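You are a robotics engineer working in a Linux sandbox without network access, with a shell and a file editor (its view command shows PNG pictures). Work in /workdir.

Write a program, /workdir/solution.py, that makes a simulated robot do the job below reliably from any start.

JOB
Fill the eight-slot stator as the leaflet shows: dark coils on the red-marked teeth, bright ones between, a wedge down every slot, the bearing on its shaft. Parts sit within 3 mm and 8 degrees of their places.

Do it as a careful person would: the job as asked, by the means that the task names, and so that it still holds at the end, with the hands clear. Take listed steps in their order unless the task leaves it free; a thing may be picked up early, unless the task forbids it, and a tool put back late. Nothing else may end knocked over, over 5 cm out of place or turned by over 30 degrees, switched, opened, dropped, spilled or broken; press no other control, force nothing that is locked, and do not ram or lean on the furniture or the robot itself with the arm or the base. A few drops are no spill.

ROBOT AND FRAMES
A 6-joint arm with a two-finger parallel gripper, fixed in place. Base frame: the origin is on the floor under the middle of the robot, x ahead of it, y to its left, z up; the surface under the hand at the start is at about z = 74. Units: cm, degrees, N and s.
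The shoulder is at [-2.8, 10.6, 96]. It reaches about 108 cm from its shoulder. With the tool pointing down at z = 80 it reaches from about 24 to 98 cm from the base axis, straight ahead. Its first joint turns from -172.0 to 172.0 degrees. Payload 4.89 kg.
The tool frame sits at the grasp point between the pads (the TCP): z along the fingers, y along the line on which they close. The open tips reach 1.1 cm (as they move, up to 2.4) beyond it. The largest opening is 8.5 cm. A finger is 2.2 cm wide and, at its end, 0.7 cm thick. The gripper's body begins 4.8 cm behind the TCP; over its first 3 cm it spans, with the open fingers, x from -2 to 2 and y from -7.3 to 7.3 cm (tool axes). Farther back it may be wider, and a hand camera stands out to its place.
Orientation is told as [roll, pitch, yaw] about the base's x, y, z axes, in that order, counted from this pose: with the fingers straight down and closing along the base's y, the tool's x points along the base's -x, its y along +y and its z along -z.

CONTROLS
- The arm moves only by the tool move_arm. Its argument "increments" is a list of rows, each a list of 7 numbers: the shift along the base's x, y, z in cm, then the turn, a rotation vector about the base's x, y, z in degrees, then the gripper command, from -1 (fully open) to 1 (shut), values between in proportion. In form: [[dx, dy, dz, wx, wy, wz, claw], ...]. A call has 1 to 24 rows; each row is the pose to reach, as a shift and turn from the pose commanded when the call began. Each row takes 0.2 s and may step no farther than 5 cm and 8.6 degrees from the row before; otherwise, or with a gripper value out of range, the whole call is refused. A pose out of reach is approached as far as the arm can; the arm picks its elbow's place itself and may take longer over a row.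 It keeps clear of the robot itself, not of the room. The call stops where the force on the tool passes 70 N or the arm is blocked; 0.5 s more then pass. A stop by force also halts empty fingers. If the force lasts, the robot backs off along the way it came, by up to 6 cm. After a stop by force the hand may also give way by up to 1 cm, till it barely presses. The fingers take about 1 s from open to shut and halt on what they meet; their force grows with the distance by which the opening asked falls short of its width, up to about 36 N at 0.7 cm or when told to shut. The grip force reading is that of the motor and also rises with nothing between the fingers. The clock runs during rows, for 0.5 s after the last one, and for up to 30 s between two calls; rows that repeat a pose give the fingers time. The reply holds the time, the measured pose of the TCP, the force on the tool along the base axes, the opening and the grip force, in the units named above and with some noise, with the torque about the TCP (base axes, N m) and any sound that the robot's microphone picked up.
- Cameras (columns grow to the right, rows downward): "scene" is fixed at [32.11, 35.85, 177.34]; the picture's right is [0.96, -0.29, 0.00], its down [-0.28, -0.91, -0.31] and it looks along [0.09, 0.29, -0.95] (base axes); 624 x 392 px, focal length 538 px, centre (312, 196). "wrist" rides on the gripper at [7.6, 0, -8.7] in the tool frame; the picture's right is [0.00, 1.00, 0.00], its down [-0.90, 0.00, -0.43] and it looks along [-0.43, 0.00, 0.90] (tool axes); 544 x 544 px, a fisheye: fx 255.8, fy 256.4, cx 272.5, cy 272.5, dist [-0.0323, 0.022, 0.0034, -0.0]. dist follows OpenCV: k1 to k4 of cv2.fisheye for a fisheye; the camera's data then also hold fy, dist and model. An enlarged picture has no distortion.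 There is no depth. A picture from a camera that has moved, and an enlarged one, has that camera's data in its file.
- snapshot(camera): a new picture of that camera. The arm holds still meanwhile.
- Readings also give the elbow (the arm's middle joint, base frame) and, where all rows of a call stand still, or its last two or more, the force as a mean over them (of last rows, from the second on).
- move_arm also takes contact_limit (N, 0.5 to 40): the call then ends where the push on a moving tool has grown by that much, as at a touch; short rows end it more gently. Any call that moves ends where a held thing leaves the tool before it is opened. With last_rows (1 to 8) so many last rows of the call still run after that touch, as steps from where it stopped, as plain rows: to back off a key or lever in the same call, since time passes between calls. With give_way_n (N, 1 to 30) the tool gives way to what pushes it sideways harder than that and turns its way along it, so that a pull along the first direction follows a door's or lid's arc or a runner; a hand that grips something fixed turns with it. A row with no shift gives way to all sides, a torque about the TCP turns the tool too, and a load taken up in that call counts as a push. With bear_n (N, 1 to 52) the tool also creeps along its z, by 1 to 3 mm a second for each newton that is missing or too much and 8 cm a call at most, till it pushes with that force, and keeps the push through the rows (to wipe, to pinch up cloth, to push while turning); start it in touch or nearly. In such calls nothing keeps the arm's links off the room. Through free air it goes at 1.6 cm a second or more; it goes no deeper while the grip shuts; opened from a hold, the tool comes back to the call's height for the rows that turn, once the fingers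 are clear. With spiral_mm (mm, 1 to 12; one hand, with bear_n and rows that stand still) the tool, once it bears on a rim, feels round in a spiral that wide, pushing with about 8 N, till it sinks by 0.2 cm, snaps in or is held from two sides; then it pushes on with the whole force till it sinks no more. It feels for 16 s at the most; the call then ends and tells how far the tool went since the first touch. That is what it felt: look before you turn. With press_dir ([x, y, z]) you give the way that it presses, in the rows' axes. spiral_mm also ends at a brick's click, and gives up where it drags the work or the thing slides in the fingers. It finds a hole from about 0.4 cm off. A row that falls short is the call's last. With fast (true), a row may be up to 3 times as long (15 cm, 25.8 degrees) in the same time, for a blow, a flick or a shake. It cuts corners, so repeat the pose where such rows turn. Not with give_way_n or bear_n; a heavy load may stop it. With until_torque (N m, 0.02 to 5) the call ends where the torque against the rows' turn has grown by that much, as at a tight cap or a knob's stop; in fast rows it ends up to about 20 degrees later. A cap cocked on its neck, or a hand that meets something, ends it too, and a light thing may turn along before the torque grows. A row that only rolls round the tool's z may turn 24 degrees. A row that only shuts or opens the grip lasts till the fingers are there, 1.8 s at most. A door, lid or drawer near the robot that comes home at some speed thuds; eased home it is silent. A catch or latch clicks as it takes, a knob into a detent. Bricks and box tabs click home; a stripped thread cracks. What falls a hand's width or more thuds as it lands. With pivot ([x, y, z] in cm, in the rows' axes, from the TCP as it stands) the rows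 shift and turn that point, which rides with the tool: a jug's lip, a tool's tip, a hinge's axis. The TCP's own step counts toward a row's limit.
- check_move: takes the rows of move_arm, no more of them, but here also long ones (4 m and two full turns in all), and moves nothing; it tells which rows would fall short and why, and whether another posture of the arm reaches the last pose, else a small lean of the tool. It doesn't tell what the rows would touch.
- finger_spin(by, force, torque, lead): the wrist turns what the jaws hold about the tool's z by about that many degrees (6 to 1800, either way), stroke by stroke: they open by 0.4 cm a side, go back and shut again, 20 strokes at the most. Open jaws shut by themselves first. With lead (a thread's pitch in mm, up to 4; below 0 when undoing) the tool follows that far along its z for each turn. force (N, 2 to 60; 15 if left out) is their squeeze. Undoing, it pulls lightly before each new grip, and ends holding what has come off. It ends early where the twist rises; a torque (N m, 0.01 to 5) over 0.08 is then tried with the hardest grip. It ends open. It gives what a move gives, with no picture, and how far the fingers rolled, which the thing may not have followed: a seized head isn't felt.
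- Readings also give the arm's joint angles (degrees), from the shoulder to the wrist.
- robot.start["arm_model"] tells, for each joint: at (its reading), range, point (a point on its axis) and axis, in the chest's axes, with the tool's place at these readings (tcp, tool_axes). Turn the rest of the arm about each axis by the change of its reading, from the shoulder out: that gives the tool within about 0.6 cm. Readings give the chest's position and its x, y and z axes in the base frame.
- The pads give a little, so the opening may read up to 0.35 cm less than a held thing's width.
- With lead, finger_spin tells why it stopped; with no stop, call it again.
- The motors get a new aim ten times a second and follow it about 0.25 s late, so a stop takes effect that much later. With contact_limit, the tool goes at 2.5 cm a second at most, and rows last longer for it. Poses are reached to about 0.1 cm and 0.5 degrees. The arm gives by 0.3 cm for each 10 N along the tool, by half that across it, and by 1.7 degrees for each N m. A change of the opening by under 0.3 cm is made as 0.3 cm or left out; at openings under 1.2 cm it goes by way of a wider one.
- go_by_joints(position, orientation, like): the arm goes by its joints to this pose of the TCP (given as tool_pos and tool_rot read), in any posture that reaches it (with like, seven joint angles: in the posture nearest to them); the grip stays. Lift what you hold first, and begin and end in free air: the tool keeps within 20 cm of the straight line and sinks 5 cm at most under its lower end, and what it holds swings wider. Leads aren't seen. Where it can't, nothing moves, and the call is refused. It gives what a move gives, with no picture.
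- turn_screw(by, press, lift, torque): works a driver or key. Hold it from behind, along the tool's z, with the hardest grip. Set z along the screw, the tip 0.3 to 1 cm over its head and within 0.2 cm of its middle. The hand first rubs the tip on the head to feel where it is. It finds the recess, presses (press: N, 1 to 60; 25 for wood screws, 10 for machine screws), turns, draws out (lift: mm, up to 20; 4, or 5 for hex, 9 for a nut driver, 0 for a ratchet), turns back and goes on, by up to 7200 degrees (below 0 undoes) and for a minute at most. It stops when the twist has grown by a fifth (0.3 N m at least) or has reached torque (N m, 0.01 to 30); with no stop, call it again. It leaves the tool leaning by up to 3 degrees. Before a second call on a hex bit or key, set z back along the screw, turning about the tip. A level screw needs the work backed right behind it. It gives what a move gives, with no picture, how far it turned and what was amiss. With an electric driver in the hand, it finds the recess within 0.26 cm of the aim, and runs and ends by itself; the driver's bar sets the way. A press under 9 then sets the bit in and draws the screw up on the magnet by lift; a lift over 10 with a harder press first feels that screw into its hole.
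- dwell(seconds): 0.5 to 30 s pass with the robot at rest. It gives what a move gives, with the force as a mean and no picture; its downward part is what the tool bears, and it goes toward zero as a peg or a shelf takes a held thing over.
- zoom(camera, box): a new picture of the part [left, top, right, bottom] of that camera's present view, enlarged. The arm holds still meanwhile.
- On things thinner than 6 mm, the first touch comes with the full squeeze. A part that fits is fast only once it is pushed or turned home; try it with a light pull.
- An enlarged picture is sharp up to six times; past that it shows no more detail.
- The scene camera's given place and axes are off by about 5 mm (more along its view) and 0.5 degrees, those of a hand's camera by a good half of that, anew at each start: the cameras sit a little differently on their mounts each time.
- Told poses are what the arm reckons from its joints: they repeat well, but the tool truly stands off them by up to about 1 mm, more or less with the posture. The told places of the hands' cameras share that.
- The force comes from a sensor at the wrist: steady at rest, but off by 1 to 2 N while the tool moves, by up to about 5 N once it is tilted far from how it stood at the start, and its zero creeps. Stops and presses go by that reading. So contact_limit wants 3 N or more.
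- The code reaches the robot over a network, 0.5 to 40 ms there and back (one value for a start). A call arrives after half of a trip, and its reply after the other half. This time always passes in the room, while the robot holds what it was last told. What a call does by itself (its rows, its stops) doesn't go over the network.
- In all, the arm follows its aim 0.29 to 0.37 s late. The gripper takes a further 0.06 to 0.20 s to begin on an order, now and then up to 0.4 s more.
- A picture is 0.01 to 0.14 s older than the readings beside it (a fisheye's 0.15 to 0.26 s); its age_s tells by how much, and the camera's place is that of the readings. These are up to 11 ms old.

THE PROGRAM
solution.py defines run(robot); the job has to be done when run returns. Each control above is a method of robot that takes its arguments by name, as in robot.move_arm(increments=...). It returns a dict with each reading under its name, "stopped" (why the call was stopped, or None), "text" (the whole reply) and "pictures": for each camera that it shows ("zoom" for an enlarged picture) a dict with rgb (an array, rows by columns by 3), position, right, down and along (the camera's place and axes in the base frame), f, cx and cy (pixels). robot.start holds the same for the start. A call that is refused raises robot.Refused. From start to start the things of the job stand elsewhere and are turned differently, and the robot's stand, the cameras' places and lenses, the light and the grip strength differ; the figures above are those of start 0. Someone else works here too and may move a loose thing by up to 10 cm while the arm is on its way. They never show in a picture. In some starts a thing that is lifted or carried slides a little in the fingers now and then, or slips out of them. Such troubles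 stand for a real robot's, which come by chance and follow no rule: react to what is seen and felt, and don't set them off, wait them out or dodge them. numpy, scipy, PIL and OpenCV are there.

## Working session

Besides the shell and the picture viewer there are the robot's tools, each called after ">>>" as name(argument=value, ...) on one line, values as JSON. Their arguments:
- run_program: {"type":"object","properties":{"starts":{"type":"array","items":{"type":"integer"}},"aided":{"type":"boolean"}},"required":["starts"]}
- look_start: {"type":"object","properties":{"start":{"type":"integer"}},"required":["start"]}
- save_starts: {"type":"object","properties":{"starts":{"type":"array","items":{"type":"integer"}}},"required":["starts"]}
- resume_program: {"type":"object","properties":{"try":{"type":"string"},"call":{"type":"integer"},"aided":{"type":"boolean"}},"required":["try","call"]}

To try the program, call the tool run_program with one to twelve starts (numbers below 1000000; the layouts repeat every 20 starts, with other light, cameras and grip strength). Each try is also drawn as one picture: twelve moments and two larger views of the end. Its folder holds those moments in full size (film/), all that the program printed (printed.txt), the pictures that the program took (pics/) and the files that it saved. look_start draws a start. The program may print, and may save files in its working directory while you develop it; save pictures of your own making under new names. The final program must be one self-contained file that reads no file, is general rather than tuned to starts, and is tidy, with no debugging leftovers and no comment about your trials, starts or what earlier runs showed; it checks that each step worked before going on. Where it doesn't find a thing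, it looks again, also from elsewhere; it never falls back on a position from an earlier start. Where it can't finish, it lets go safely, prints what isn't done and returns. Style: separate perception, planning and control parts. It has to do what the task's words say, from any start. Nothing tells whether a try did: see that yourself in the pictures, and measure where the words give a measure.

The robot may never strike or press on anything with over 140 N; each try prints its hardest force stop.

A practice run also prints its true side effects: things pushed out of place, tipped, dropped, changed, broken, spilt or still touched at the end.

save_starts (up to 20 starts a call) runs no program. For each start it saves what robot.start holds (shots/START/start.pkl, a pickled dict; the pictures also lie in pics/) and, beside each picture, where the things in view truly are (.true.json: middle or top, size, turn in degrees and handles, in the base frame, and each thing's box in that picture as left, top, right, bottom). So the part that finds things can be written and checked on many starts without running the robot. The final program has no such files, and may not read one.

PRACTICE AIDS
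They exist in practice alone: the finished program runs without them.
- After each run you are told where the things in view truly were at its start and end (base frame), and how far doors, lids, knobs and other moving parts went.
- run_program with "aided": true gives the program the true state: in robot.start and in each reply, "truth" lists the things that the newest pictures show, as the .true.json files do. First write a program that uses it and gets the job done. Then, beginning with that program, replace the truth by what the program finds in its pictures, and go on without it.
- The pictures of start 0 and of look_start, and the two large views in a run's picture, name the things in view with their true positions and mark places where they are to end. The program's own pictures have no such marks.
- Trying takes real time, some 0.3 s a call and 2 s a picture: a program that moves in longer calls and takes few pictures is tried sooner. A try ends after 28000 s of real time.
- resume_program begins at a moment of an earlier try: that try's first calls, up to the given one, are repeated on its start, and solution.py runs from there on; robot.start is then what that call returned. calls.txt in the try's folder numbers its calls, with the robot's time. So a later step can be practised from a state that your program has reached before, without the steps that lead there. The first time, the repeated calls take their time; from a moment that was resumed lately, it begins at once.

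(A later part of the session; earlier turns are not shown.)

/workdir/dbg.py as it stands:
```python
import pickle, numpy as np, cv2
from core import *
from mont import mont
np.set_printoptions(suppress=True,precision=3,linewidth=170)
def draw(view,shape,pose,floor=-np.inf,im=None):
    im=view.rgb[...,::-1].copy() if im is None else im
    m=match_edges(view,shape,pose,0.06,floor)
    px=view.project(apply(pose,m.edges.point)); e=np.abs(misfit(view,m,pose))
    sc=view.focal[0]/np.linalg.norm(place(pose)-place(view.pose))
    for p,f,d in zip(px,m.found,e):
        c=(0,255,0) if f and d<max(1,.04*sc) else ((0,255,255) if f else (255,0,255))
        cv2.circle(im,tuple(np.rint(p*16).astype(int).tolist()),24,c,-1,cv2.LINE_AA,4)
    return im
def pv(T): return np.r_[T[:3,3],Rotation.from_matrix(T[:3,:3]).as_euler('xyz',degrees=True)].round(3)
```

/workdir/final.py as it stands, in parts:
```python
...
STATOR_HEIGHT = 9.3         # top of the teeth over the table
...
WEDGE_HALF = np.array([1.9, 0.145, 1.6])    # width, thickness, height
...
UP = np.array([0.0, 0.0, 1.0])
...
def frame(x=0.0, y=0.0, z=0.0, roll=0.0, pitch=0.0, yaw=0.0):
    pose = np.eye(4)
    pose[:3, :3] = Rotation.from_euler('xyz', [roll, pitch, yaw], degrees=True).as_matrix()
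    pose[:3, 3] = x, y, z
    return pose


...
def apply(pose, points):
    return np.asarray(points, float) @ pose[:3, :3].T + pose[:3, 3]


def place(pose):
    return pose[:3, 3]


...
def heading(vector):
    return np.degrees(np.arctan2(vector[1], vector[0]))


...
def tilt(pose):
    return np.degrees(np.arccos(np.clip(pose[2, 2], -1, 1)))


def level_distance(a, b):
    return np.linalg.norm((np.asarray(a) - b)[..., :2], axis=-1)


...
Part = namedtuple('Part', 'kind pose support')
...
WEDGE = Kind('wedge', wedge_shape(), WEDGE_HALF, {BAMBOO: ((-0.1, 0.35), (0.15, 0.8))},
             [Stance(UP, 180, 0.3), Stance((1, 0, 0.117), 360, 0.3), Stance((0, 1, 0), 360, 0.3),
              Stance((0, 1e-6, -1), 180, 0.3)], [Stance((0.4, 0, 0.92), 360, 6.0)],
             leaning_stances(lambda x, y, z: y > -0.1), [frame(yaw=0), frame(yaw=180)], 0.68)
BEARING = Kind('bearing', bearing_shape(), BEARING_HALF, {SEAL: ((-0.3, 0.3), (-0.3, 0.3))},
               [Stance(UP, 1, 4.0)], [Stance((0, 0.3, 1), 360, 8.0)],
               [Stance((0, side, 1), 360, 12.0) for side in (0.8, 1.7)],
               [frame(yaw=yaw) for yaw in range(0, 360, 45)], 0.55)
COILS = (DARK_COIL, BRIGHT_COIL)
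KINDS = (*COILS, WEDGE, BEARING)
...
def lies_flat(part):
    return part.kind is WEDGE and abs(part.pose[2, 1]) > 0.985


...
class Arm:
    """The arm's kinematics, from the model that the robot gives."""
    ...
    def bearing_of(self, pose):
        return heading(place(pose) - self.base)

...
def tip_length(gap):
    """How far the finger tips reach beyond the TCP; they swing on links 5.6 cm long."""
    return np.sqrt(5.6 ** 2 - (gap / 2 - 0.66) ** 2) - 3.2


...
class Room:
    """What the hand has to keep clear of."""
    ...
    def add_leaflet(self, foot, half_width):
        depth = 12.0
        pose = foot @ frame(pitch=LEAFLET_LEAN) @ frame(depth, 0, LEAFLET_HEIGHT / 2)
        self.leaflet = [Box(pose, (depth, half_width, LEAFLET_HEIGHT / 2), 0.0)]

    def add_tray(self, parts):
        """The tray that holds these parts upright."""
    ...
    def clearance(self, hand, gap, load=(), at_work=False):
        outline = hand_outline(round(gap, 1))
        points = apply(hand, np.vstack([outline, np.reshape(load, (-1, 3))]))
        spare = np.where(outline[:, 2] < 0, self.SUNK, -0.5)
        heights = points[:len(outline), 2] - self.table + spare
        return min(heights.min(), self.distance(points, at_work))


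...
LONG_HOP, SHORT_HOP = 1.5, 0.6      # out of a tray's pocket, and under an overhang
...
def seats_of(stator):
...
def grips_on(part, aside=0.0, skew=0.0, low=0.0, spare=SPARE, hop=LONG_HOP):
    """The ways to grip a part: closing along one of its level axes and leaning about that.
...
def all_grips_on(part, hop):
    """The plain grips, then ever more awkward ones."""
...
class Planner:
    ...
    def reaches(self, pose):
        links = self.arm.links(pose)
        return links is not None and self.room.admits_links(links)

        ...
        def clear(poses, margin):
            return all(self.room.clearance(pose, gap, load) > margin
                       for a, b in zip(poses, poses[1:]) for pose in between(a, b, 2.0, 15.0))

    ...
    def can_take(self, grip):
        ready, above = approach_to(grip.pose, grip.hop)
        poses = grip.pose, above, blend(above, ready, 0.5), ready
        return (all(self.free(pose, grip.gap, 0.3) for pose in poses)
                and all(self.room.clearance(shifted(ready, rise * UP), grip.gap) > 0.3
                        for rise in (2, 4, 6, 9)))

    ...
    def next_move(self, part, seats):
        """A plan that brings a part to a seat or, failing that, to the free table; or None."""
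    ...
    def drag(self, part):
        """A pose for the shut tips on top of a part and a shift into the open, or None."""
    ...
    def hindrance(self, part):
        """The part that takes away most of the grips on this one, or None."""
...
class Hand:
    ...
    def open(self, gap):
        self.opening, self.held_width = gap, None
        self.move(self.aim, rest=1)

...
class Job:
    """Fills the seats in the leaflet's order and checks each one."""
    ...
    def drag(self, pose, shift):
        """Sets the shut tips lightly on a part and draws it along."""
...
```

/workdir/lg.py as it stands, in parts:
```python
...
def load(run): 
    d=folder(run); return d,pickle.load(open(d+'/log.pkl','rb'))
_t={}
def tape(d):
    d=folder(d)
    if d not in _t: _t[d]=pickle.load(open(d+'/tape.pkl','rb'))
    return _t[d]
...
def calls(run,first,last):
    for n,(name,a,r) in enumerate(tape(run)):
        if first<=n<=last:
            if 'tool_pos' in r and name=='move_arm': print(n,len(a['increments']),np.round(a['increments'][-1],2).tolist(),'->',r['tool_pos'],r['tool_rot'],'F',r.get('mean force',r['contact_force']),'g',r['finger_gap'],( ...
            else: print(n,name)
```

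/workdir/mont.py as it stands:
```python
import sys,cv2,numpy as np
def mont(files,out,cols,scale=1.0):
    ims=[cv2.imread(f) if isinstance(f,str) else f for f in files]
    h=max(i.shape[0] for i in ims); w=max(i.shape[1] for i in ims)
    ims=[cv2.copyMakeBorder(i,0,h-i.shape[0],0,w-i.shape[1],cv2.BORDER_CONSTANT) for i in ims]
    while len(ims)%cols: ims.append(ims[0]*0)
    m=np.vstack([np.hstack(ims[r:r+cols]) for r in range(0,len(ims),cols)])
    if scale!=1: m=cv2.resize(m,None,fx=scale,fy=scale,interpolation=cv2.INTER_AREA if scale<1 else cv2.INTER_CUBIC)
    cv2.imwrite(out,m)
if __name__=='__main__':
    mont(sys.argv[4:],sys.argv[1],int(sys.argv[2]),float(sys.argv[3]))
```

View /workdir/pics/a.png

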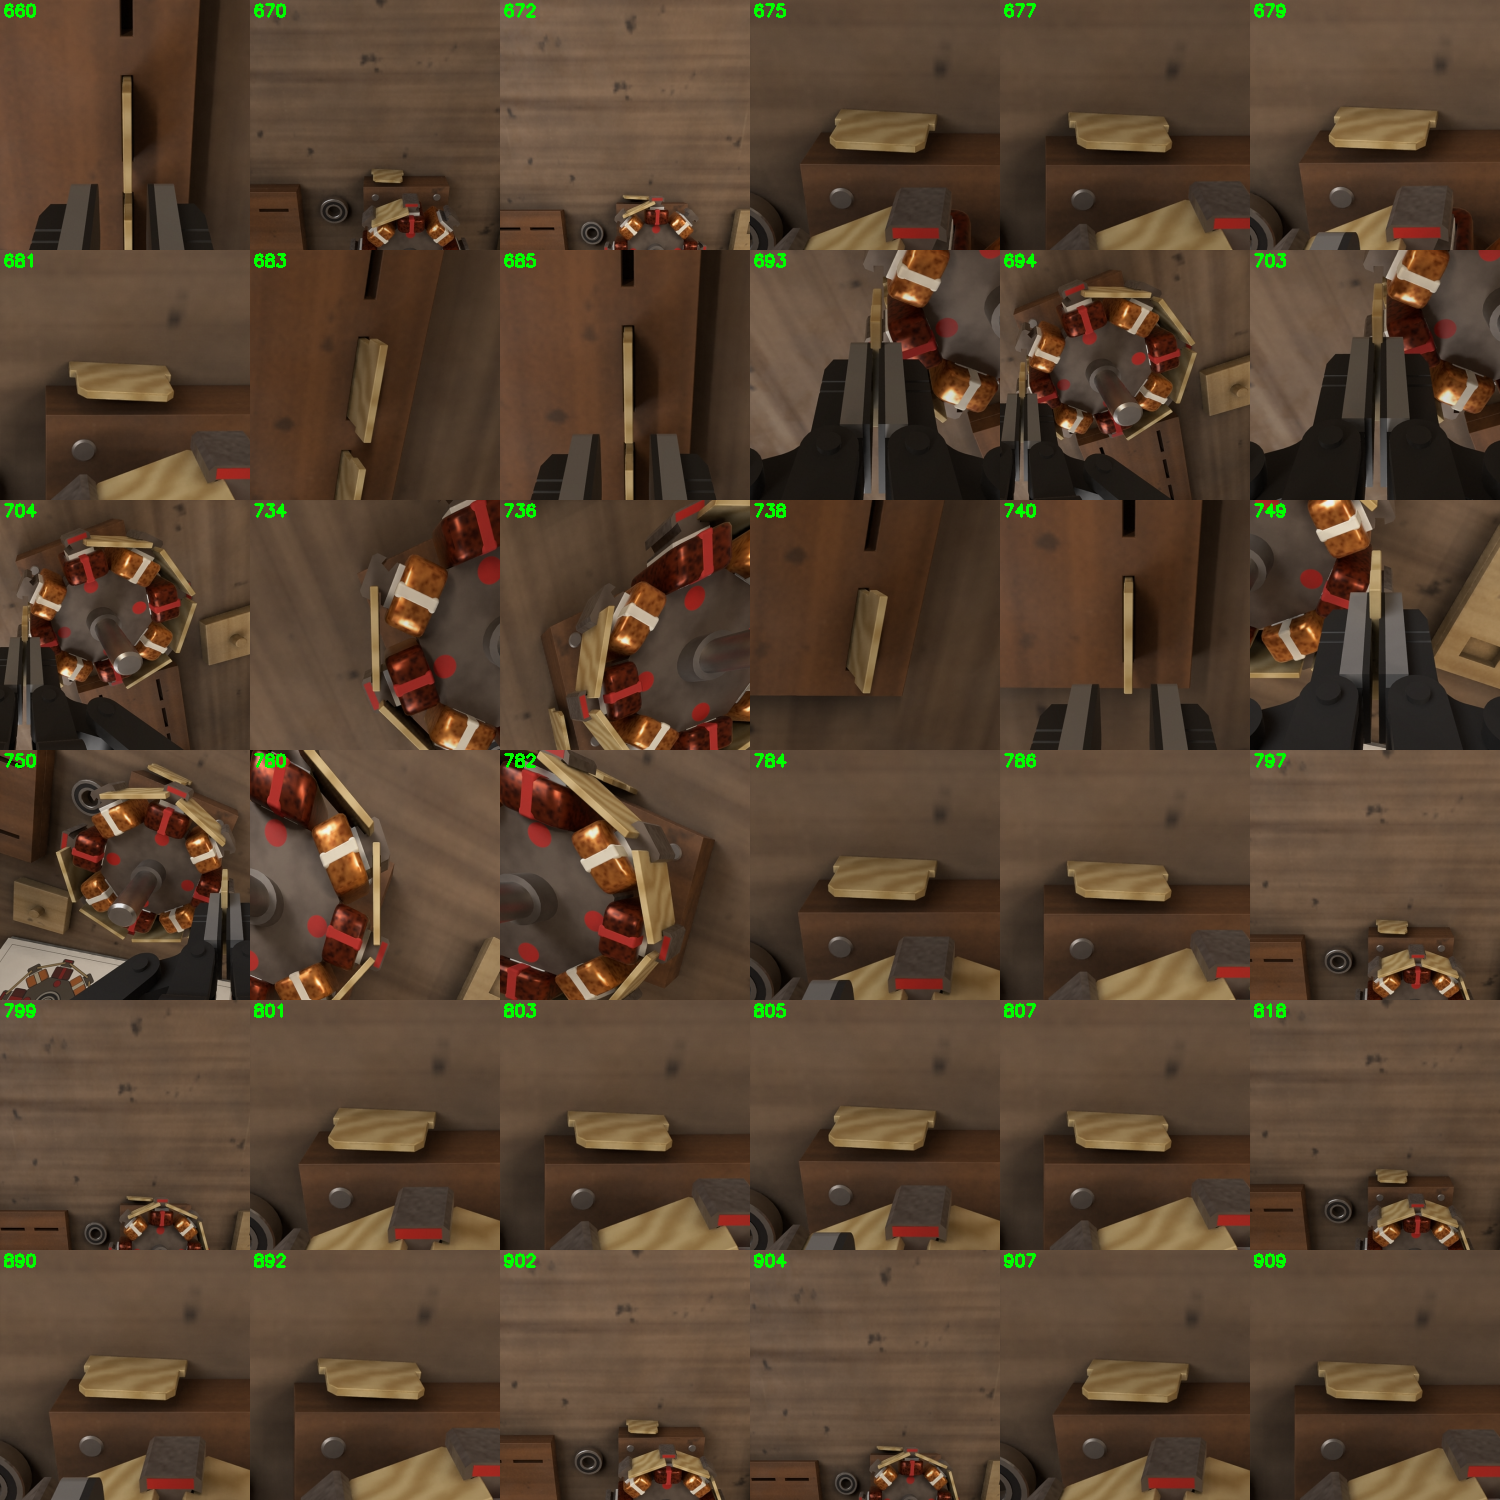

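```bash
cd /workdir && python - <<'E'
import glob,cv2
from mont import mont
ims=[]
for s in range(171,183):
    if s==176: continue
    fs=sorted(glob.glob(f'runs/034_start{s}/pics/*.png'),key=lambda f:int(f.split('/')[-1].split('_')[0]))
    f=fs[-1]
    im=cv2.resize(cv2.imread(f),(340,340),interpolation=cv2.INTER_AREA); cv2.putText(im,str(s),(3,16),0,0.55,(0,255,0),2); ims.append(im)
mont(ims,'pics/a.png',4)
E
cat build.sh; cat ev.py | head -50; cat hook_inject.py hook_drop.py; cat inject.json
```

```text
cd /workdir; (cat src/[a-g]_*.py; echo; echo 'def note(*a,**k): pass') > core.py; cat src/[a-z]_*.py > solution.py
import sys
from lg import *
d,L=load(sys.argv[1]); a,b=int(sys.argv[2]),int(sys.argv[3])
for e in L:
    if not a<=e['call']<=b: continue
    t=e['tag']; c=e['call']
    if t=='seating': print(c,t,e['seat'],untwist(e['off']).round(2),round(e['s'],2))
    elif t=='examine': print(c,t,e['kind'],'was',pv(e['was']).round(1),'found',[(pv(p).round(1),round(s,2)) for p,s in e['found']])
    elif t=='plan': print(c,t,e['plan'] and (pv(e['plan'][0]).round(1),e['plan'][1],e['plan'][3],pv(e['plan'][4]).round(1)))
    elif t=='held': print(c,t,untwist(inverse(e['hold'])@e['found']).round(2),e['slid'])
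    elif t=='holdfit': print(c,t,round(e['kept'][1],2),round(e['moved'][1],2),untwist(inverse(e['kept'][0])@e['moved'][0]).round(2))
    elif t in('stays','refit'): print(c,t,None if e['off'] is None else untwist(e['off']).round(2),e.get('seen',e.get('s')))
    elif t=='search': print(c,t,[(pv(p).round(0).tolist(),round(s,2)) for p,s in e['hints']][:4])
    elif t=='event': print(c,t,(e['stopped'] or '')[:70],e['reply'].get('sound') or '')
    elif t=='survey': print(c,t,len(e['parts']))
    elif t=='drag': print(c,t,e['drag'] and (pv(e['drag'][0]).round(1),e['drag'][1]))
    else: print(c,t,{k:(np.round(v,2).tolist() if v is not None and not isinstance(v,(bool,np.bool_)) else v) for k,v in e.items() if k not in('tag','call','pics','truth','reply')})
# practice only: takes up the job from a moment of an earlier try, with the state from its log
CFG = json.load(open('/workdir/inject.json'))
_L = [e for e in pickle.load(open(f"/workdir/runs/{CFG['try']}/log.pkl", 'rb')) if e['call'] <= CFG['call']]
_S0 = unpacked(pickle.load(open(f"/workdir/runs/{CFG['try']}/tape.pkl", 'rb'))[0][2])
def init(self, robot):
    now = robot.start; robot.start = _S0; TAPE[0] = ('start', None, packed(_S0))
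    self.hand = Hand(robot); self.eyes = Eyes(robot, self.hand); self.arm = Arm(_S0)
    self.room = self.planner = None; self.seats = {}; self.refuted = []
    self.hand.read(robot.dwell(seconds=0.5)); self.hand.aim = self.hand.pose; self.hand.opening = self.hand.gap
def find_stator(self):
    e = [e for e in _L if e['tag'] == 'stator'][-1]; S = e['pose']
    self.eyes.offset, self.eyes.bias, self.eyes.mount = e['offset'], e['bias'], e['mount']
    self.set_scene(S); self.set_stator(S); note('stator', **{k: e[k] for k in ('pose', 'offset', 'bias', 'mount')})
    self.room.seated = [s for n, s in self.seats.items() if n not in CFG['open']]
    self.hand.shift(4 * UP); self.track_stator()
Job.__init__ = init; Job.find_stator = find_stator
# practice only: lets go of parts at random moments, and goes on after a failed recovery
import random
RNG = random.Random(); DROP = dict(left=None, share=0.55)
_grip = Hand.grip
def grip(self, width):
    ok = _grip(self, width); DROP['left'] = None
    return ok
_pick = Job.pick
def pick(self, part, plan):
    def armed(hand, width):
        ok = _grip(hand, width)
        share = 0.6 if part.kind is WEDGE else 0.5 if part.kind is BEARING else 0.2
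        plain = abs(part.pose[2, 2]) > 0.99 and (part.kind is BEARING or foot_of(part)[2] > self.room.table + 0.7)
        far = np.linalg.norm(place(hand_at_seat(plan))[:2] - place(hand.pose)[:2])
        DROP['left'] = RNG.uniform(2, far + 20) if ok and plain and RNG.random() < share else None
        if part.kind is BEARING: DROP['b'] = DROP.get('b', 0) + 1; DROP['left'] = DROP['left'] if DROP['b'] < 4 else None
        return ok
    Hand.grip = armed
    try: return _pick(self, part, plan)
    finally: Hand.grip = grip
Job.pick = pick; Hand.grip = grip
_move = Hand.move
def move(self, *poses, step=Hand.FAST, rest=0, **limits):
    if self.held_width and DROP['left'] is not None and not limits:
        path = [self.aim]
        for pose in poses: path += between(path[-1], pose, step, self.TURN)
        for k in range(1, len(path)):
            DROP['left'] -= separation(path[k - 1], path[k])[0]
            if DROP['left'] < 0:
                DROP['left'] = None; first = max(0, k - 18)
                if first: _move(self, *path[1:first + 1], step=9)
                ahead = (path + path[-1:] * 2)[first + 1:k + 2]
                rows = [self.row(p) for p in ahead]
                for r in rows[-2:]: r[6] = float(1 - 2 * (self.held_width + 0.7) / MAX_GAP)
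                self.read(self.robot.move_arm(increments=rows)); self.aim = ahead[-1]; self.held_width = None
                note('forced'); raise Slipped
    return _move(self, *poses, step=step, rest=rest, **limits)
Hand.move = move
_fill = Job.fill
def fill(self, kind):
    try: _fill(self, kind)
    except GiveUp as e:
        note('FAILED', why=str(e)); print('FAILED', e, STATE['calls'])
        self.room.seated += self.open_seats(kind); self.room.parts = [p for p in self.room.parts if p.kind is not kind]
        self.review = lambda kinds: None
Job.fill = fill
_travel = Job.travel
def travel(self, *a, **k):
    if STATE['calls'] > 2400: raise RuntimeError('call cap')
    return _travel(self, *a, **k)
Job.travel = travel
{"try":"023_start4","call":805,"open":["slot 6","the shaft"]}
```

View /workdir/pics/a.png

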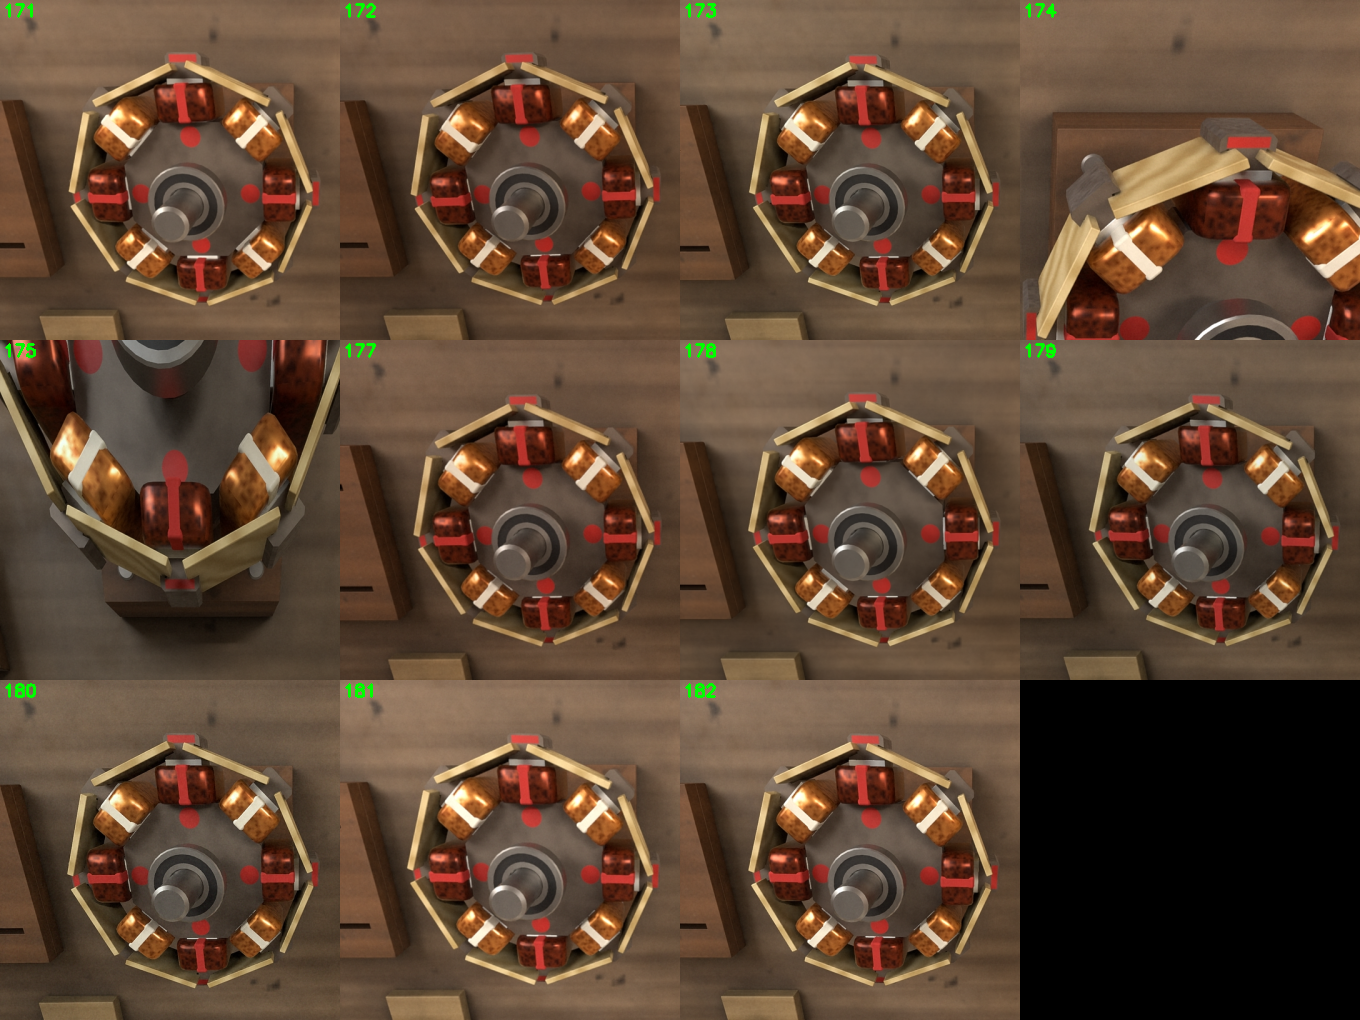

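```bash
cd /workdir && sh build.sh && ls hook.py resume.json 2>&1; grep -n "note(" src/g_job.py | cut -c1-170
```

```text
ls: cannot access 'hook.py': No such file or directory
ls: cannot access 'resume.json': No such file or directory
62:            note('astray', distance=distance, angle=angle, goal=goal)
127:                    note('stator', pose=self.room.stator, offset=offset, bias=self.eyes.bias, mount=self.eyes.mount, error=error, s=[f.support for f in fits])
136:        note('stays', seen=found.support, old=support(view, STATOR, stator, tolerance=0.1), off=inverse(stator) @ found.pose)
184:        note('survey', leaflet=leaflet, parts=[(p.kind.name, p.pose, p.support) for p in parts])
228:            note('search', hints=[(h.pose, h.support) for h in found])
266:        note('examine', kind=hint.kind.name, was=hint.pose, found=[(part.pose, part.support)] if part else [])
305:        note('room', neighbour=neighbour and neighbour.pose)
313:        note('drag', drag=drag)
327:            note('gone')
336:        note('plan', part=part.pose, plan=plan and (plan.grip.pose, plan.grip.axis, plan.hold, plan.seat.name, hand_at_seat(plan)))
344:            note('lost')
398:        note('grip', ok=hand.held_width is not None, left=left)
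422:        note('held', kind=kind.name, hold=plan.hold, found=hold, slid=slid)
433:        note('down')
463:            note('enter', out=out, ok=bool(out < enough or not stuck))
520:        note('felt', out=felt, met=bool(met))
```

>>> run_program(starts=[176])

```text
start 176: the program ran to its end; ended at 1082 s after 816 calls; force stops 0; side effects: none; picture: runs/035_start176/film.png
truly, at the start (base frame, cm): dark running coil middle [56.5, 48.0, 77.4], turned 0.0 degrees; broad bamboo wedge middle [56.5, 1.0, 76.8], turned 0.0 degrees; bright starting coil middle [63.5, 48.0, 77.4], turned 0.0 degrees; broad bamboo wedge middle [56.5, -4.0, 76.8], turned 0.0 degrees; dark running coil middle [63.5, 43.0, 77.4], turned 0.0 degrees; broad bamboo wedge middle [56.5, -9.0, 76.8], turned 0.0 degrees; bright starting coil middle [56.5, 43.0, 77.4], turned 0.0 degrees; broad bamboo wedge middle [56.5, -14.0, 76.8], turned 0.0 degrees; dark running coil middle [56.5, 38.0, 77.4], turned 0.0 degrees; broad bamboo wedge middle [63.5, 1.0, 76.8], turned 0.0 degrees; bright starting coil middle [63.5, 38.0, 77.4], turned 0.0 degrees; broad bamboo wedge middle [63.5, -4.0, 76.8], turned 0.0 degrees; dark running coil middle [63.5, 33.0, 77.4], turned 0.0 degrees; broad bamboo wedge middle [63.5, -9.0, 76.8], turned 0.0 degrees; bright starting coil middle [56.5, 33.0, 77.4], turned 0.0 degrees; broad bamboo wedge middle [63.5, -14.0, 76.8], turned 0.0 degrees
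truly, at the end (base frame, cm): dark running coil middle [58.0, 21.2, 82.1], turned -90.0 degrees; broad bamboo wedge middle [63.0, 19.1, 82.8], turned 21.0 degrees; bright starting coil middle [55.0, 14.0, 82.1], turned 45.0 degrees; broad bamboo wedge middle [62.9, 14.9, 82.8], turned -23.0 degrees; dark running coil middle [58.0, 12.8, 82.1], turned -90.0 degrees; broad bamboo wedge middle [60.0, 22.0, 82.8], turned 67.0 degrees; bright starting coil middle [61.0, 14.0, 82.1], turned -44.0 degrees; broad bamboo wedge middle [60.0, 12.0, 82.8], turned 112.0 degrees; dark running coil middle [62.2, 17.1, 82.1], turned 0.0 degrees; broad bamboo wedge middle [53.0, 19.1, 82.8], turned -23.0 degrees; bright starting coil middle [54.9, 20.1, 82.1], turned -45.0 degrees; broad bamboo wedge middle [52.9, 15.0, 82.8], turned 22.0 degrees; dark running coil middle [53.7, 17.1, 82.1], turned -2.0 degrees; broad bamboo wedge middle [55.9, 22.1, 82.8], turned 113.0 degrees; bright starting coil middle [61.0, 20.0, 82.1], turned 45.0 degrees; broad bamboo wedge middle [55.8, 12.0, 82.8], turned 67.0 degrees
The stator is filled.
real 1114 [(526, 'lost')]
```

```bash
cd /workdir && cp hook_inject.py hook.py && cat >> hook.py <<'E'
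_travel = Job.travel
def travel(self, *a, **k):
    if STATE['calls'] > 150: raise RuntimeError('call cap')
    return _travel(self, *a, **k)
Job.travel = travel
E
echo '{"try":"035_start176","call":100,"open":["slot 6","the shaft"]}' > inject.json; python - <<'E'
from lg import *
d,L=load('035_start176')
e=[e for e in L if e['tag']=='stator'][-1]; print(pv(e['pose']))
for s in seats_of(e['pose']):
    if s.kind is WEDGE: print(s.name, place(s.pose).round(1))
E
```

```text
[57.972 17.    83.382  0.     0.     0.026]
slot 1 [63.  19.1 82.9]
slot 2 [60.  22.  82.9]
slot 3 [55.9 22.  82.9]
slot 4 [53.  19.1 82.9]
slot 5 [53.  14.9 82.9]
slot 6 [55.9 12.  82.9]
slot 7 [60.1 12.  82.9]
slot 8 [63.  14.9 82.9]
```

>>> resume_program(try="034_start176", call=734)

```text
start 176: the program ran to its end; ended at 1556 s after 155 calls; force stops 0; side effects: none; picture: runs/036_start176/film.png
truly, at the start (base frame, cm): dark running coil middle [56.5, 48.0, 77.4], turned 0.0 degrees; broad bamboo wedge middle [56.5, 1.0, 76.8], turned 0.0 degrees; bright starting coil middle [63.5, 48.0, 77.4], turned 0.0 degrees; broad bamboo wedge middle [56.5, -4.0, 76.8], turned 0.0 degrees; dark running coil middle [63.5, 43.0, 77.4], turned 0.0 degrees; broad bamboo wedge middle [56.5, -9.0, 76.8], turned 0.0 degrees; bright starting coil middle [56.5, 43.0, 77.4], turned 0.0 degrees; broad bamboo wedge middle [56.5, -14.0, 76.8], turned 0.0 degrees; dark running coil middle [56.5, 38.0, 77.4], turned 0.0 degrees; broad bamboo wedge middle [63.5, 1.0, 76.8], turned 0.0 degrees; bright starting coil middle [63.5, 38.0, 77.4], turned 0.0 degrees; broad bamboo wedge middle [63.5, -4.0, 76.8], turned 0.0 degrees; dark running coil middle [63.5, 33.0, 77.4], turned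 0.0 degrees; broad bamboo wedge middle [63.5, -9.0, 76.8], turned 0.0 degrees; bright starting coil middle [56.5, 33.0, 77.4], turned 0.0 degrees; broad bamboo wedge middle [63.5, -14.0, 76.8], turned 0.0 degrees
truly, at the end (base frame, cm): dark running coil middle [58.0, 21.2, 82.1], turned -90.0 degrees; broad bamboo wedge middle [63.0, 19.0, 82.8], turned 23.0 degrees; bright starting coil middle [55.0, 14.0, 82.1], turned 45.0 degrees; broad bamboo wedge middle [63.0, 14.9, 82.8], turned -23.0 degrees; dark running coil middle [57.9, 12.8, 82.1], turned -90.0 degrees; broad bamboo wedge middle [60.1, 22.1, 82.8], turned 67.0 degrees; bright starting coil middle [61.0, 14.1, 82.1], turned -45.0 degrees; broad bamboo wedge middle [60.0, 12.0, 82.8], turned 112.0 degrees; dark running coil middle [62.2, 17.0, 82.1], turned 0.0 degrees; broad bamboo wedge middle [52.9, 14.9, 82.8], turned 23.0 degrees; bright starting coil middle [55.0, 20.0, 82.1], turned -45.0 degrees; broad bamboo wedge middle [52.5, 14.7, 75.6], turned -3.0 degrees; dark running coil middle [53.8, 17.0, 82.1], turned 0.0 degrees; broad bamboo wedge middle [53.0, 19.2, 82.8], turned -21.0 degrees; bright starting coil middle [60.9, 20.0, 82.1], turned 45.0 degrees; broad bamboo wedge middle [55.9, 22.1, 82.8], turned 112.0 degrees
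~~^^^^^^
  File "solution.py", line 1838, in fill
    self.make_room(stuck, failures(stuck))
    ~~~~~~~~~~~~~~^^^^^^^^^^^^^^^^^^^^^^^^
  File "solution.py", line 1859, in make_room
    self.search(part.kind, place(part.pose) + drag[1])
    ~~~~~~~~~~~^^^^^^^^^^^^^^^^^^^^^^^^^^^^^^^^^^^^^^^
  File "solution.py", line 1786, in search
    for hint in self.hints(kind, near):
                ~~~~~~~~~~^^^^^^^^^^^^
  File "solution.py", line 1761, in hints
    for centre, radius, views in self.lookouts(near):
                                 ~~~~~~~~~~~~~^^^^^^
  File "solution.py", line 1745, in lookouts
    yield centre, 13, self.overhead(centre, 13)
                      ~~~~~~~~~~~~~^^^^^^^^^^^^
  File "solution.py", line 1705, in overhead
    self.travel(self.planner.drawn_in(pose))
    ~~~~~~~~~~~^^^^^^^^^^^^^^^^^^^^^^^^^^^^^
  File "<string>", line 19, in travel
RuntimeError: call cap

real 1079 [(24, 'gone'), (42, 'gone')]
```

```bash
cd /workdir && python ev.py 036_start176 0 110 | cut -c1-260; python - <<'E'
from lg import *
d,L=load('036_start176')
e=[e for e in L if e['tag']=='drag'][0]
calls('036_start176',e['call'],e['call']+9)
E
```

```text
1 stator {'pose': [[1.0, -0.0, 0.0, 57.97], [0.0, 1.0, 0.0, 17.0], [0.0, 0.0, 1.0, 83.38], [0.0, 0.0, 0.0, 1.0]], 'offset': [[1.0, -0.0, 0.0, 0.17], [0.0, 1.0, -0.0, 0.0], [-0.0, 0.0, 1.0, 0.69], [0.0, 0.0, 0.0, 1.0]], 'bias': [0.01, 0.07, 0.0], 'mount': [[0.0
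4 refit [-0.    0.02  0.   -0.    0.   -0.23] 0.7932997106706184
18 survey 3
20 refit [-0.01  0.01  0.   -0.   -0.    0.02] 0.8130790472023446
20 seating tooth 1 [ 0.04 -0.01 -0.09  0.55 -1.53  0.22] 0.93
20 seating tooth 2 [ 0.04  0.04 -0.1  -0.08 -0.64 -0.22] 0.93
20 seating tooth 8 [ 0.06  0.05 -0.09 -0.33 -1.04  0.38] 0.95
20 seating tooth 5 [ 0.04 -0.   -0.07 -0.16 -1.5   0.03] 0.94
20 seating tooth 3 [ 0.01  0.01 -0.07 -0.1  -0.54  0.57] 0.93
20 seating tooth 7 [ 0.   -0.05 -0.1   0.63 -0.08 -0.09] 0.93
20 seating tooth 4 [ 0.05  0.03 -0.08  0.06 -1.43 -0.04] 0.92
20 seating tooth 6 [ 0.01  0.02 -0.07 -0.68 -0.33  1.04] 0.86
24 examine wedge was [57.7 23.2 77.2  0.   0.1 21.7] found []
24 gone {}
38 survey 2
42 examine wedge was [53.7 19.2 76.7 -0.1 -0.1 68.1] found []
42 gone {}
56 survey 1
60 search [([59.0, 23.0, 78.0, 180.0, -0.0, 23.0], np.float64(0.63)), ([58.0, 22.0, 86.0, 180.0, -0.0, 157.0], np.float64(0.57)), ([56.0, 22.0, 85.0, 2.0, -20.0, 18.0], np.float64(0.53)), ([59.0, 12.0, 84.0, 0.0, -0.0, 22.0], np.float64(0.47))]
64 search [([57.0, 23.0, 80.0, -20.0, -83.0, -140.0], np.float64(0.66)), ([58.0, 23.0, 77.0, 0.0, 0.0, 21.0], np.float64(0.62)), ([56.0, 22.0, 85.0, 5.0, -27.0, 20.0], np.float64(0.55)), ([62.0, 11.0, 77.0, -0.0, 0.0, 22.0], np.float64(0.53))]
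68 search [([71.0, 5.0, 78.0, 3.0, -83.0, 171.0], np.float64(0.62)), ([56.0, -15.0, 76.0, -2.0, -19.0, -94.0], np.float64(0.5)), ([72.0, 6.0, 76.0, -3.0, -23.0, -11.0], np.float64(0.5)), ([74.0, 6.0, 75.0, 90.0, -0.0, -180.0], np.float64(0.49))]
72 search [([65.0, 49.0, 76.0, 7.0, -20.0, 100.0], np.float64(0.58)), ([63.0, 31.0, 77.0, 180.0, -0.0, 0.0], np.float64(0.57)), ([64.0, 33.0, 79.0, 4.0, -83.0, 80.0], np.float64(0.55)), ([63.0, 50.0, 77.0, -180.0, -0.0, -0.0], np.float64(0.52))]
76 search [([52.0, 15.0, 76.0, -180.0, -0.0, 87.0], np.float64(1.0)), ([54.0, 10.0, 78.0, 7.0, -20.0, 36.0], np.float64(0.37))]
80 examine wedge was [  52.2   14.8   75.5 -179.9   -0.1   87.2] found [(array([ 52.2,  14.8,  75.6, 180. ,  -0. ,  87.1]), np.float64(0.99))]
84 examine wedge was [ 52.2  14.8  75.6 180.   -0.   87.1] found [(array([ 52.2,  14.8,  75.6, 179.9,  -0. ,  87.1]), np.float64(0.99))]
84 plan None
88 examine wedge was [ 52.2  14.8  75.6 179.9  -0.   87.1] found [(array([ 52.2,  14.8,  75.5, 180. ,   0.1,  87.1]), np.float64(0.99))]
88 plan None
88 room {'neighbour': None}
88 drag (array([ 50.3,  15.3,  79.2,   0. ,  62. , 155. ]), array([-5.168, -1.881,  0.   ]))
100 search [([52.0, 15.0, 76.0, -180.0, -0.0, 87.0], np.float64(0.94)), ([59.0, 25.0, 78.0, 2.0, -35.0, -107.0], np.float64(0.56)), ([58.0, 11.0, 76.0, 0.0, -0.0, 18.0], np.float64(0.43)), ([52.0, 19.0, 84.0, 0.0, 0.0, 68.0], np.float64(0.4))]
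104 examine wedge was [  52.2   14.8   75.5 -179.9   -0.1   87.1] found [(array([  52.2,   14.8,   75.6, -179.9,    0. ,   87.1]), np.float64(0.99))]
108 examine wedge was [  52.2   14.8   75.6 -179.9    0.    87.1] found [(array([  52.2,   14.8,   75.5, -179.7,    0. ,   87.1]), np.float64(1.0))]
108 plan None
108 room {'neighbour': 0}
108 drag (array([ 50.3,  15.3,  79.2,   0. ,  62. , 155. ]), array([-5.168, -1.881,  0.   ]))
88 zoom
89 21 [-4.32, 4.53, 0.0, -57.03, 28.71, 119.07, 1.0] -> [47.24, 16.18, 89.5] [2.0, 51.8, 130.6] F [-0.6, 1.1, 0.2] g 0.0  
90 8 [-0.86, 0.91, -7.4, -5.37, -9.0, 26.11, 1.0] -> [46.3, 16.99, 82.06] [-0.3, 61.8, 154.6] F [0.06, 1.36, -1.05] g 0.0  
91 10 [3.97, -1.72, -2.29, -0.21, -0.12, 0.14, 1.0] -> [50.32, 15.36, 79.83] [-0.3, 62.1, 155.0] F [-0.8, 1.4, -0.4] g 0.0  
92 15 [-0.0, 0.0, -1.4, -0.0, -0.0, 0.0, 1.0] -> [50.3, 15.34, 78.39] [-0.2, 62.1, 155.0] F [-1.4, 0.8, -0.5] g 0.0  
93 1 [0.0, -0.0, -0.12, -0.0, -0.0, -0.0, 1.0] -> [50.3, 15.35, 78.3] [-0.2, 62.1, 155.0] F [-1.0, 1.4, -0.6] g 0.0  
94 11 [-5.17, -1.88, 0.0, 0.0, 0.0, -0.0, 1.0] -> [45.22, 13.5, 78.3] [-0.3, 62.1, 155.0] F [-0.5, 0.9, -0.9] g 0.0  
95 6 [-3.92, 1.83, 2.9, 0.0, 0.0, -0.0, 1.0] -> [41.25, 15.26, 81.18] [-0.3, 62.2, 155.0] F [-0.8, 1.5, -0.7] g 0.0  
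96 21 [1.18, -1.42, 22.93, 41.05, 15.37, -93.53, -1.0] -> [42.48, 13.85, 104.12] [2.8, 23.1, 59.6] F [-0.8, 0.1, -0.1] g 8.47  
97 12 [0.71, -0.85, 0.0, 9.34, -22.54, -57.96, -1.0] -> [43.08, 13.0, 104.08] [0.0, 0.1, 0.3] F [-0.28, 0.03, 0.47] g 8.47  
```

```bash
cd /workdir && cat > t58.py <<'E'
from lg import *
import time
d,L=load('036_start176'); S0=tape(d)[0][2]
e=[e for e in L if e['tag']=='stator'][-1]
def setup(S0,e,L):
    arm=Arm(S0); st=e['pose']; outward=arm.bearing_of(st)
    bench=frame(*(place(st)-STATOR_HEIGHT*UP),yaw=outward+(heading(st[:,0])-outward+45)%90-45)
    room=Room(st,bench); pl=Planner(arm,room,place(e['mount']))
    lf=[e for e in L if e['tag']=='survey'][0]['leaflet']
    if lf: room.add_leaflet(*lf)
    return arm,room,pl
if __name__=='__main__':
    arm,room,pl=setup(S0,e,L)
    seats=seats_of(e['pose']); room.seated=[s for s in seats if s.name not in('slot 6','the shaft')]
    open_=[s for s in seats if s.name=='slot 6']
    part=Part(WEDGE,[e for e in L if e['tag']=='plan'][0]['part'],1.0)
    print(pv(part.pose))
    for name,gs in (('plain',list(grips_on(part))),('all',list(all_grips_on(part,SHORT_HOP)))):
        ok=[g for g in gs if pl.can_take(g)]
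        print(name,len(gs),len(ok))
        for g in ok[:14]: print('  ',g.axis,pv(g.pose).round(1),round(g.width,2),pv(g.hold).round(1))
    for g in grips_on(part):
        if g.axis==0 and g.pose[0,2]<-0.3: print(round(tilt(g.pose)),round(room.clearance(g.pose,g.gap),2),pl.reaches(g.pose),pv(g.pose).round(1))
E
python t58.py
```

```text
[ 52.223  14.832  75.572 179.879  -0.024  87.136]
plain 76 0
all 2660 0
24 0.0 False [ 52.1  14.8  76.7  -0.   24.  177.1]
30 0.0 False [ 51.9  14.8  76.7  -0.   30.  177.1]
38 0.0 False [ 51.6  14.9  76.6  -0.   38.  177.1]
46 0.0 False [ 51.4  14.9  76.5  -0.   46.  177.1]
54 0.0 False [ 51.1  14.9  76.4  -0.   54.  177.1]
62 0.0 False [ 50.9  14.9  76.2  -0.1  62.  177.1]
69 -0.97 False [ 50.8  14.9  76.   -0.1  69.  177.1]
24 0.0 True [ 52.1  14.8  76.7   0.  -24.   -2.9]
30 0.0 True [ 51.9  14.8  76.7   0.  -30.   -2.9]
38 0.0 True [ 51.6  14.9  76.6   0.  -38.   -2.9]
46 0.0 True [ 51.4  14.9  76.5   0.  -46.   -2.9]
54 -1.58 True [ 51.1  14.9  76.4   0.  -54.   -2.9]
62 -3.45 False [ 50.9  14.9  76.2   0.1 -62.   -2.9]
69 -5.04 False [ 50.8  14.9  76.    0.1 -69.   -2.9]
```

```bash
cd /workdir && nproc && cat > t59.py <<'E'
import sys,os,time,pickle,collections
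os.environ['OMP_NUM_THREADS']='1'; os.environ['OPENBLAS_NUM_THREADS']='1'
from lg import *
from t58 import setup
from multiprocessing import Pool
RUNS=['035_start176','030_start160','030_start161','030_start163','030_start165','030_start167']
def scene(run):
    d,L=load(run); S0={k:v for k,v in tape(d)[0][2].items() if k!='pictures'}; _t=sys.modules['lg']._t; _t.clear()
    e=[e for e in L if e['tag']=='stator'][-1]; sv=[x for x in L if x['tag']=='survey'][0]
    return S0,{k:e[k] for k in('pose','mount')},[dict(tag='survey',leaflet=sv['leaflet'],parts=sv['parts'])]
if not os.path.exists('scenes.pkl'): pickle.dump([scene(r) for r in RUNS],open('scenes.pkl','wb'))
SC=pickle.load(open('scenes.pkl','rb'))
def build(k):
    S0,e,L=SC[k]; arm,room,pl=setup(S0,e,L)
    K={k.name:k for k in KINDS}; parts=[Part(K[n],p,s) for n,p,s in L[0]['parts']]
    room.add_tray([p for p in parts if p.kind in COILS and p.support>0.7]); room.add_tray([p for p in parts if p.kind is WEDGE and p.support>0.75][:8])
    room.parts=[p for p in parts if p.kind is BEARING][:1]
    seats=seats_of(e['pose']); open_=[s for s in seats if s.name in('slot 6',)]
    room.seated=[s for s in seats if s.name not in('slot 6','the shaft')]
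    return room,pl,open_
def pose_for(room,fam,rng):
    side=rng.choice([180,180,90,-90,0]); f=room.bench@frame(yaw=side); along=rng.uniform(-4.5,4.5)
    spin=rng.choice([0,180,90,-90]); h=1.6 if spin in(0,180) else 1.85
    att=lambda lean,yaw=0: frame(yaw=yaw)@frame(pitch=-lean)@frame(yaw=90)@frame(pitch=spin)
    if fam=='flat':
        a=frame(yaw=rng.uniform(0,360))@frame(roll=90); ext=np.abs(a[0,:3])@WEDGE_HALF
        p=frame(5+ext+rng.uniform(0,1.5),along,0.145)@a
    elif fam=='stand':
        a=att(0,rng.uniform(-90,90) if rng.random()<.5 else rng.uniform(-10,10)); ext=np.abs(a[0,:3])@WEDGE_HALF
        p=frame(5+ext+rng.uniform(0.1,1.5),along,h)@a
    elif fam=='lean':
        lean=rng.uniform(10,62); r=np.radians(lean)
        footx=min(2.5*np.tan(r),2*h*np.sin(r))+0.15
        p=frame(5+footx-h*np.sin(r),along*0.8,h*np.cos(r)+0.145*np.sin(r))@att(lean)
    elif fam=='ledge':
        lean=rng.uniform(8,26); r=np.radians(lean)
        p=frame(3.3+0.15+h*np.sin(r),along*0.5,2.5+h*np.cos(r))@att(lean)
    elif fam=='tray':
        box=room.trays[rng.integers(len(room.trays))]; q=rng.integers(4); hx,hy=box.half[:2] if q%2==0 else box.half[1::-1]
        f=box.pose@frame(yaw=90*q); side=-1; lean=rng.uniform(10,65); r=np.radians(lean)
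        footx=min(2.2*np.tan(r),2*h*np.sin(r))+0.15
        p=frame(hx+footx-h*np.sin(r),rng.uniform(-1,1)*(hy-1),h*np.cos(r)+0.145*np.sin(r))@att(lean)
    return side,spin,f@p
def one(job):
    fam,seed=job; rng=np.random.default_rng(seed); room,pl,open_=build(seed%len(SC))
    side,spin,pose=pose_for(room,fam,rng); part=Part(WEDGE,pose,1.0); t=time.time()
    if room.parts and level_distance(place(pose),place(room.parts[0].pose))<3.5: room.parts=[]
    plan=pl.next_move(part,open_); res='plan'
    if plan is None:
        res='neigh' if pl.hindrance(part) else ''
        res+='drag' if pl.drag(part) else 'none'
    else:
        g=plan.grip
        if g.axis!=1 and not lies_flat(part):
            o=2-g.axis; pts=apply(g.hold,np.outer(np.linspace(-1,1,41),np.eye(3)[o]*WEDGE_HALF[o]))
            n=((np.abs(pts[:,0])<0.95)&(pts[:,2]>-tip_length(g.width)+0.15)).sum()
            if n<4: res='thin'
    return fam,seed,side,spin,res,time.time()-t
if __name__=='__main__':
    n=int(sys.argv[1]); fams=sys.argv[2:] or ['flat','stand','lean','ledge','tray']
    R=Pool(os.cpu_count()).map(one,[(f,s) for f in fams for s in range(n)],1)
    pickle.dump(R,open('cover.pkl','wb'))
    for f in fams:
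        for side in (180,90,-90,0,-1):
            c=collections.Counter(r[4] for r in R if r[0]==f and r[2]==side)
            if c: print(f,side,dict(c))
    print('max time',round(max(r[5] for r in R)))
E
time timeout 570 python t59.py 18
```

```text
2
flat 180 {'plan': 2}
flat 90 {'plan': 4}
flat -90 {'plan': 6}
flat 0 {'plan': 5, 'drag': 1}
stand 180 {'plan': 2}
stand 90 {'plan': 4}
stand -90 {'plan': 6}
stand 0 {'plan': 4, 'drag': 2}
lean 180 {'thin': 1, 'plan': 1}
lean 90 {'plan': 1, 'thin': 3}
lean -90 {'plan': 3, 'thin': 2, 'neighdrag': 1}
lean 0 {'none': 1, 'thin': 5}
ledge 180 {'thin': 1, 'none': 1}
ledge 90 {'thin': 4}
ledge -90 {'thin': 4, 'plan': 1, 'none': 1}
ledge 0 {'none': 6}
tray -1 {'thin': 10, 'plan': 8}
max time 23
real	3m55.309s
user	7m39.757s
sys	0m0.548s
```

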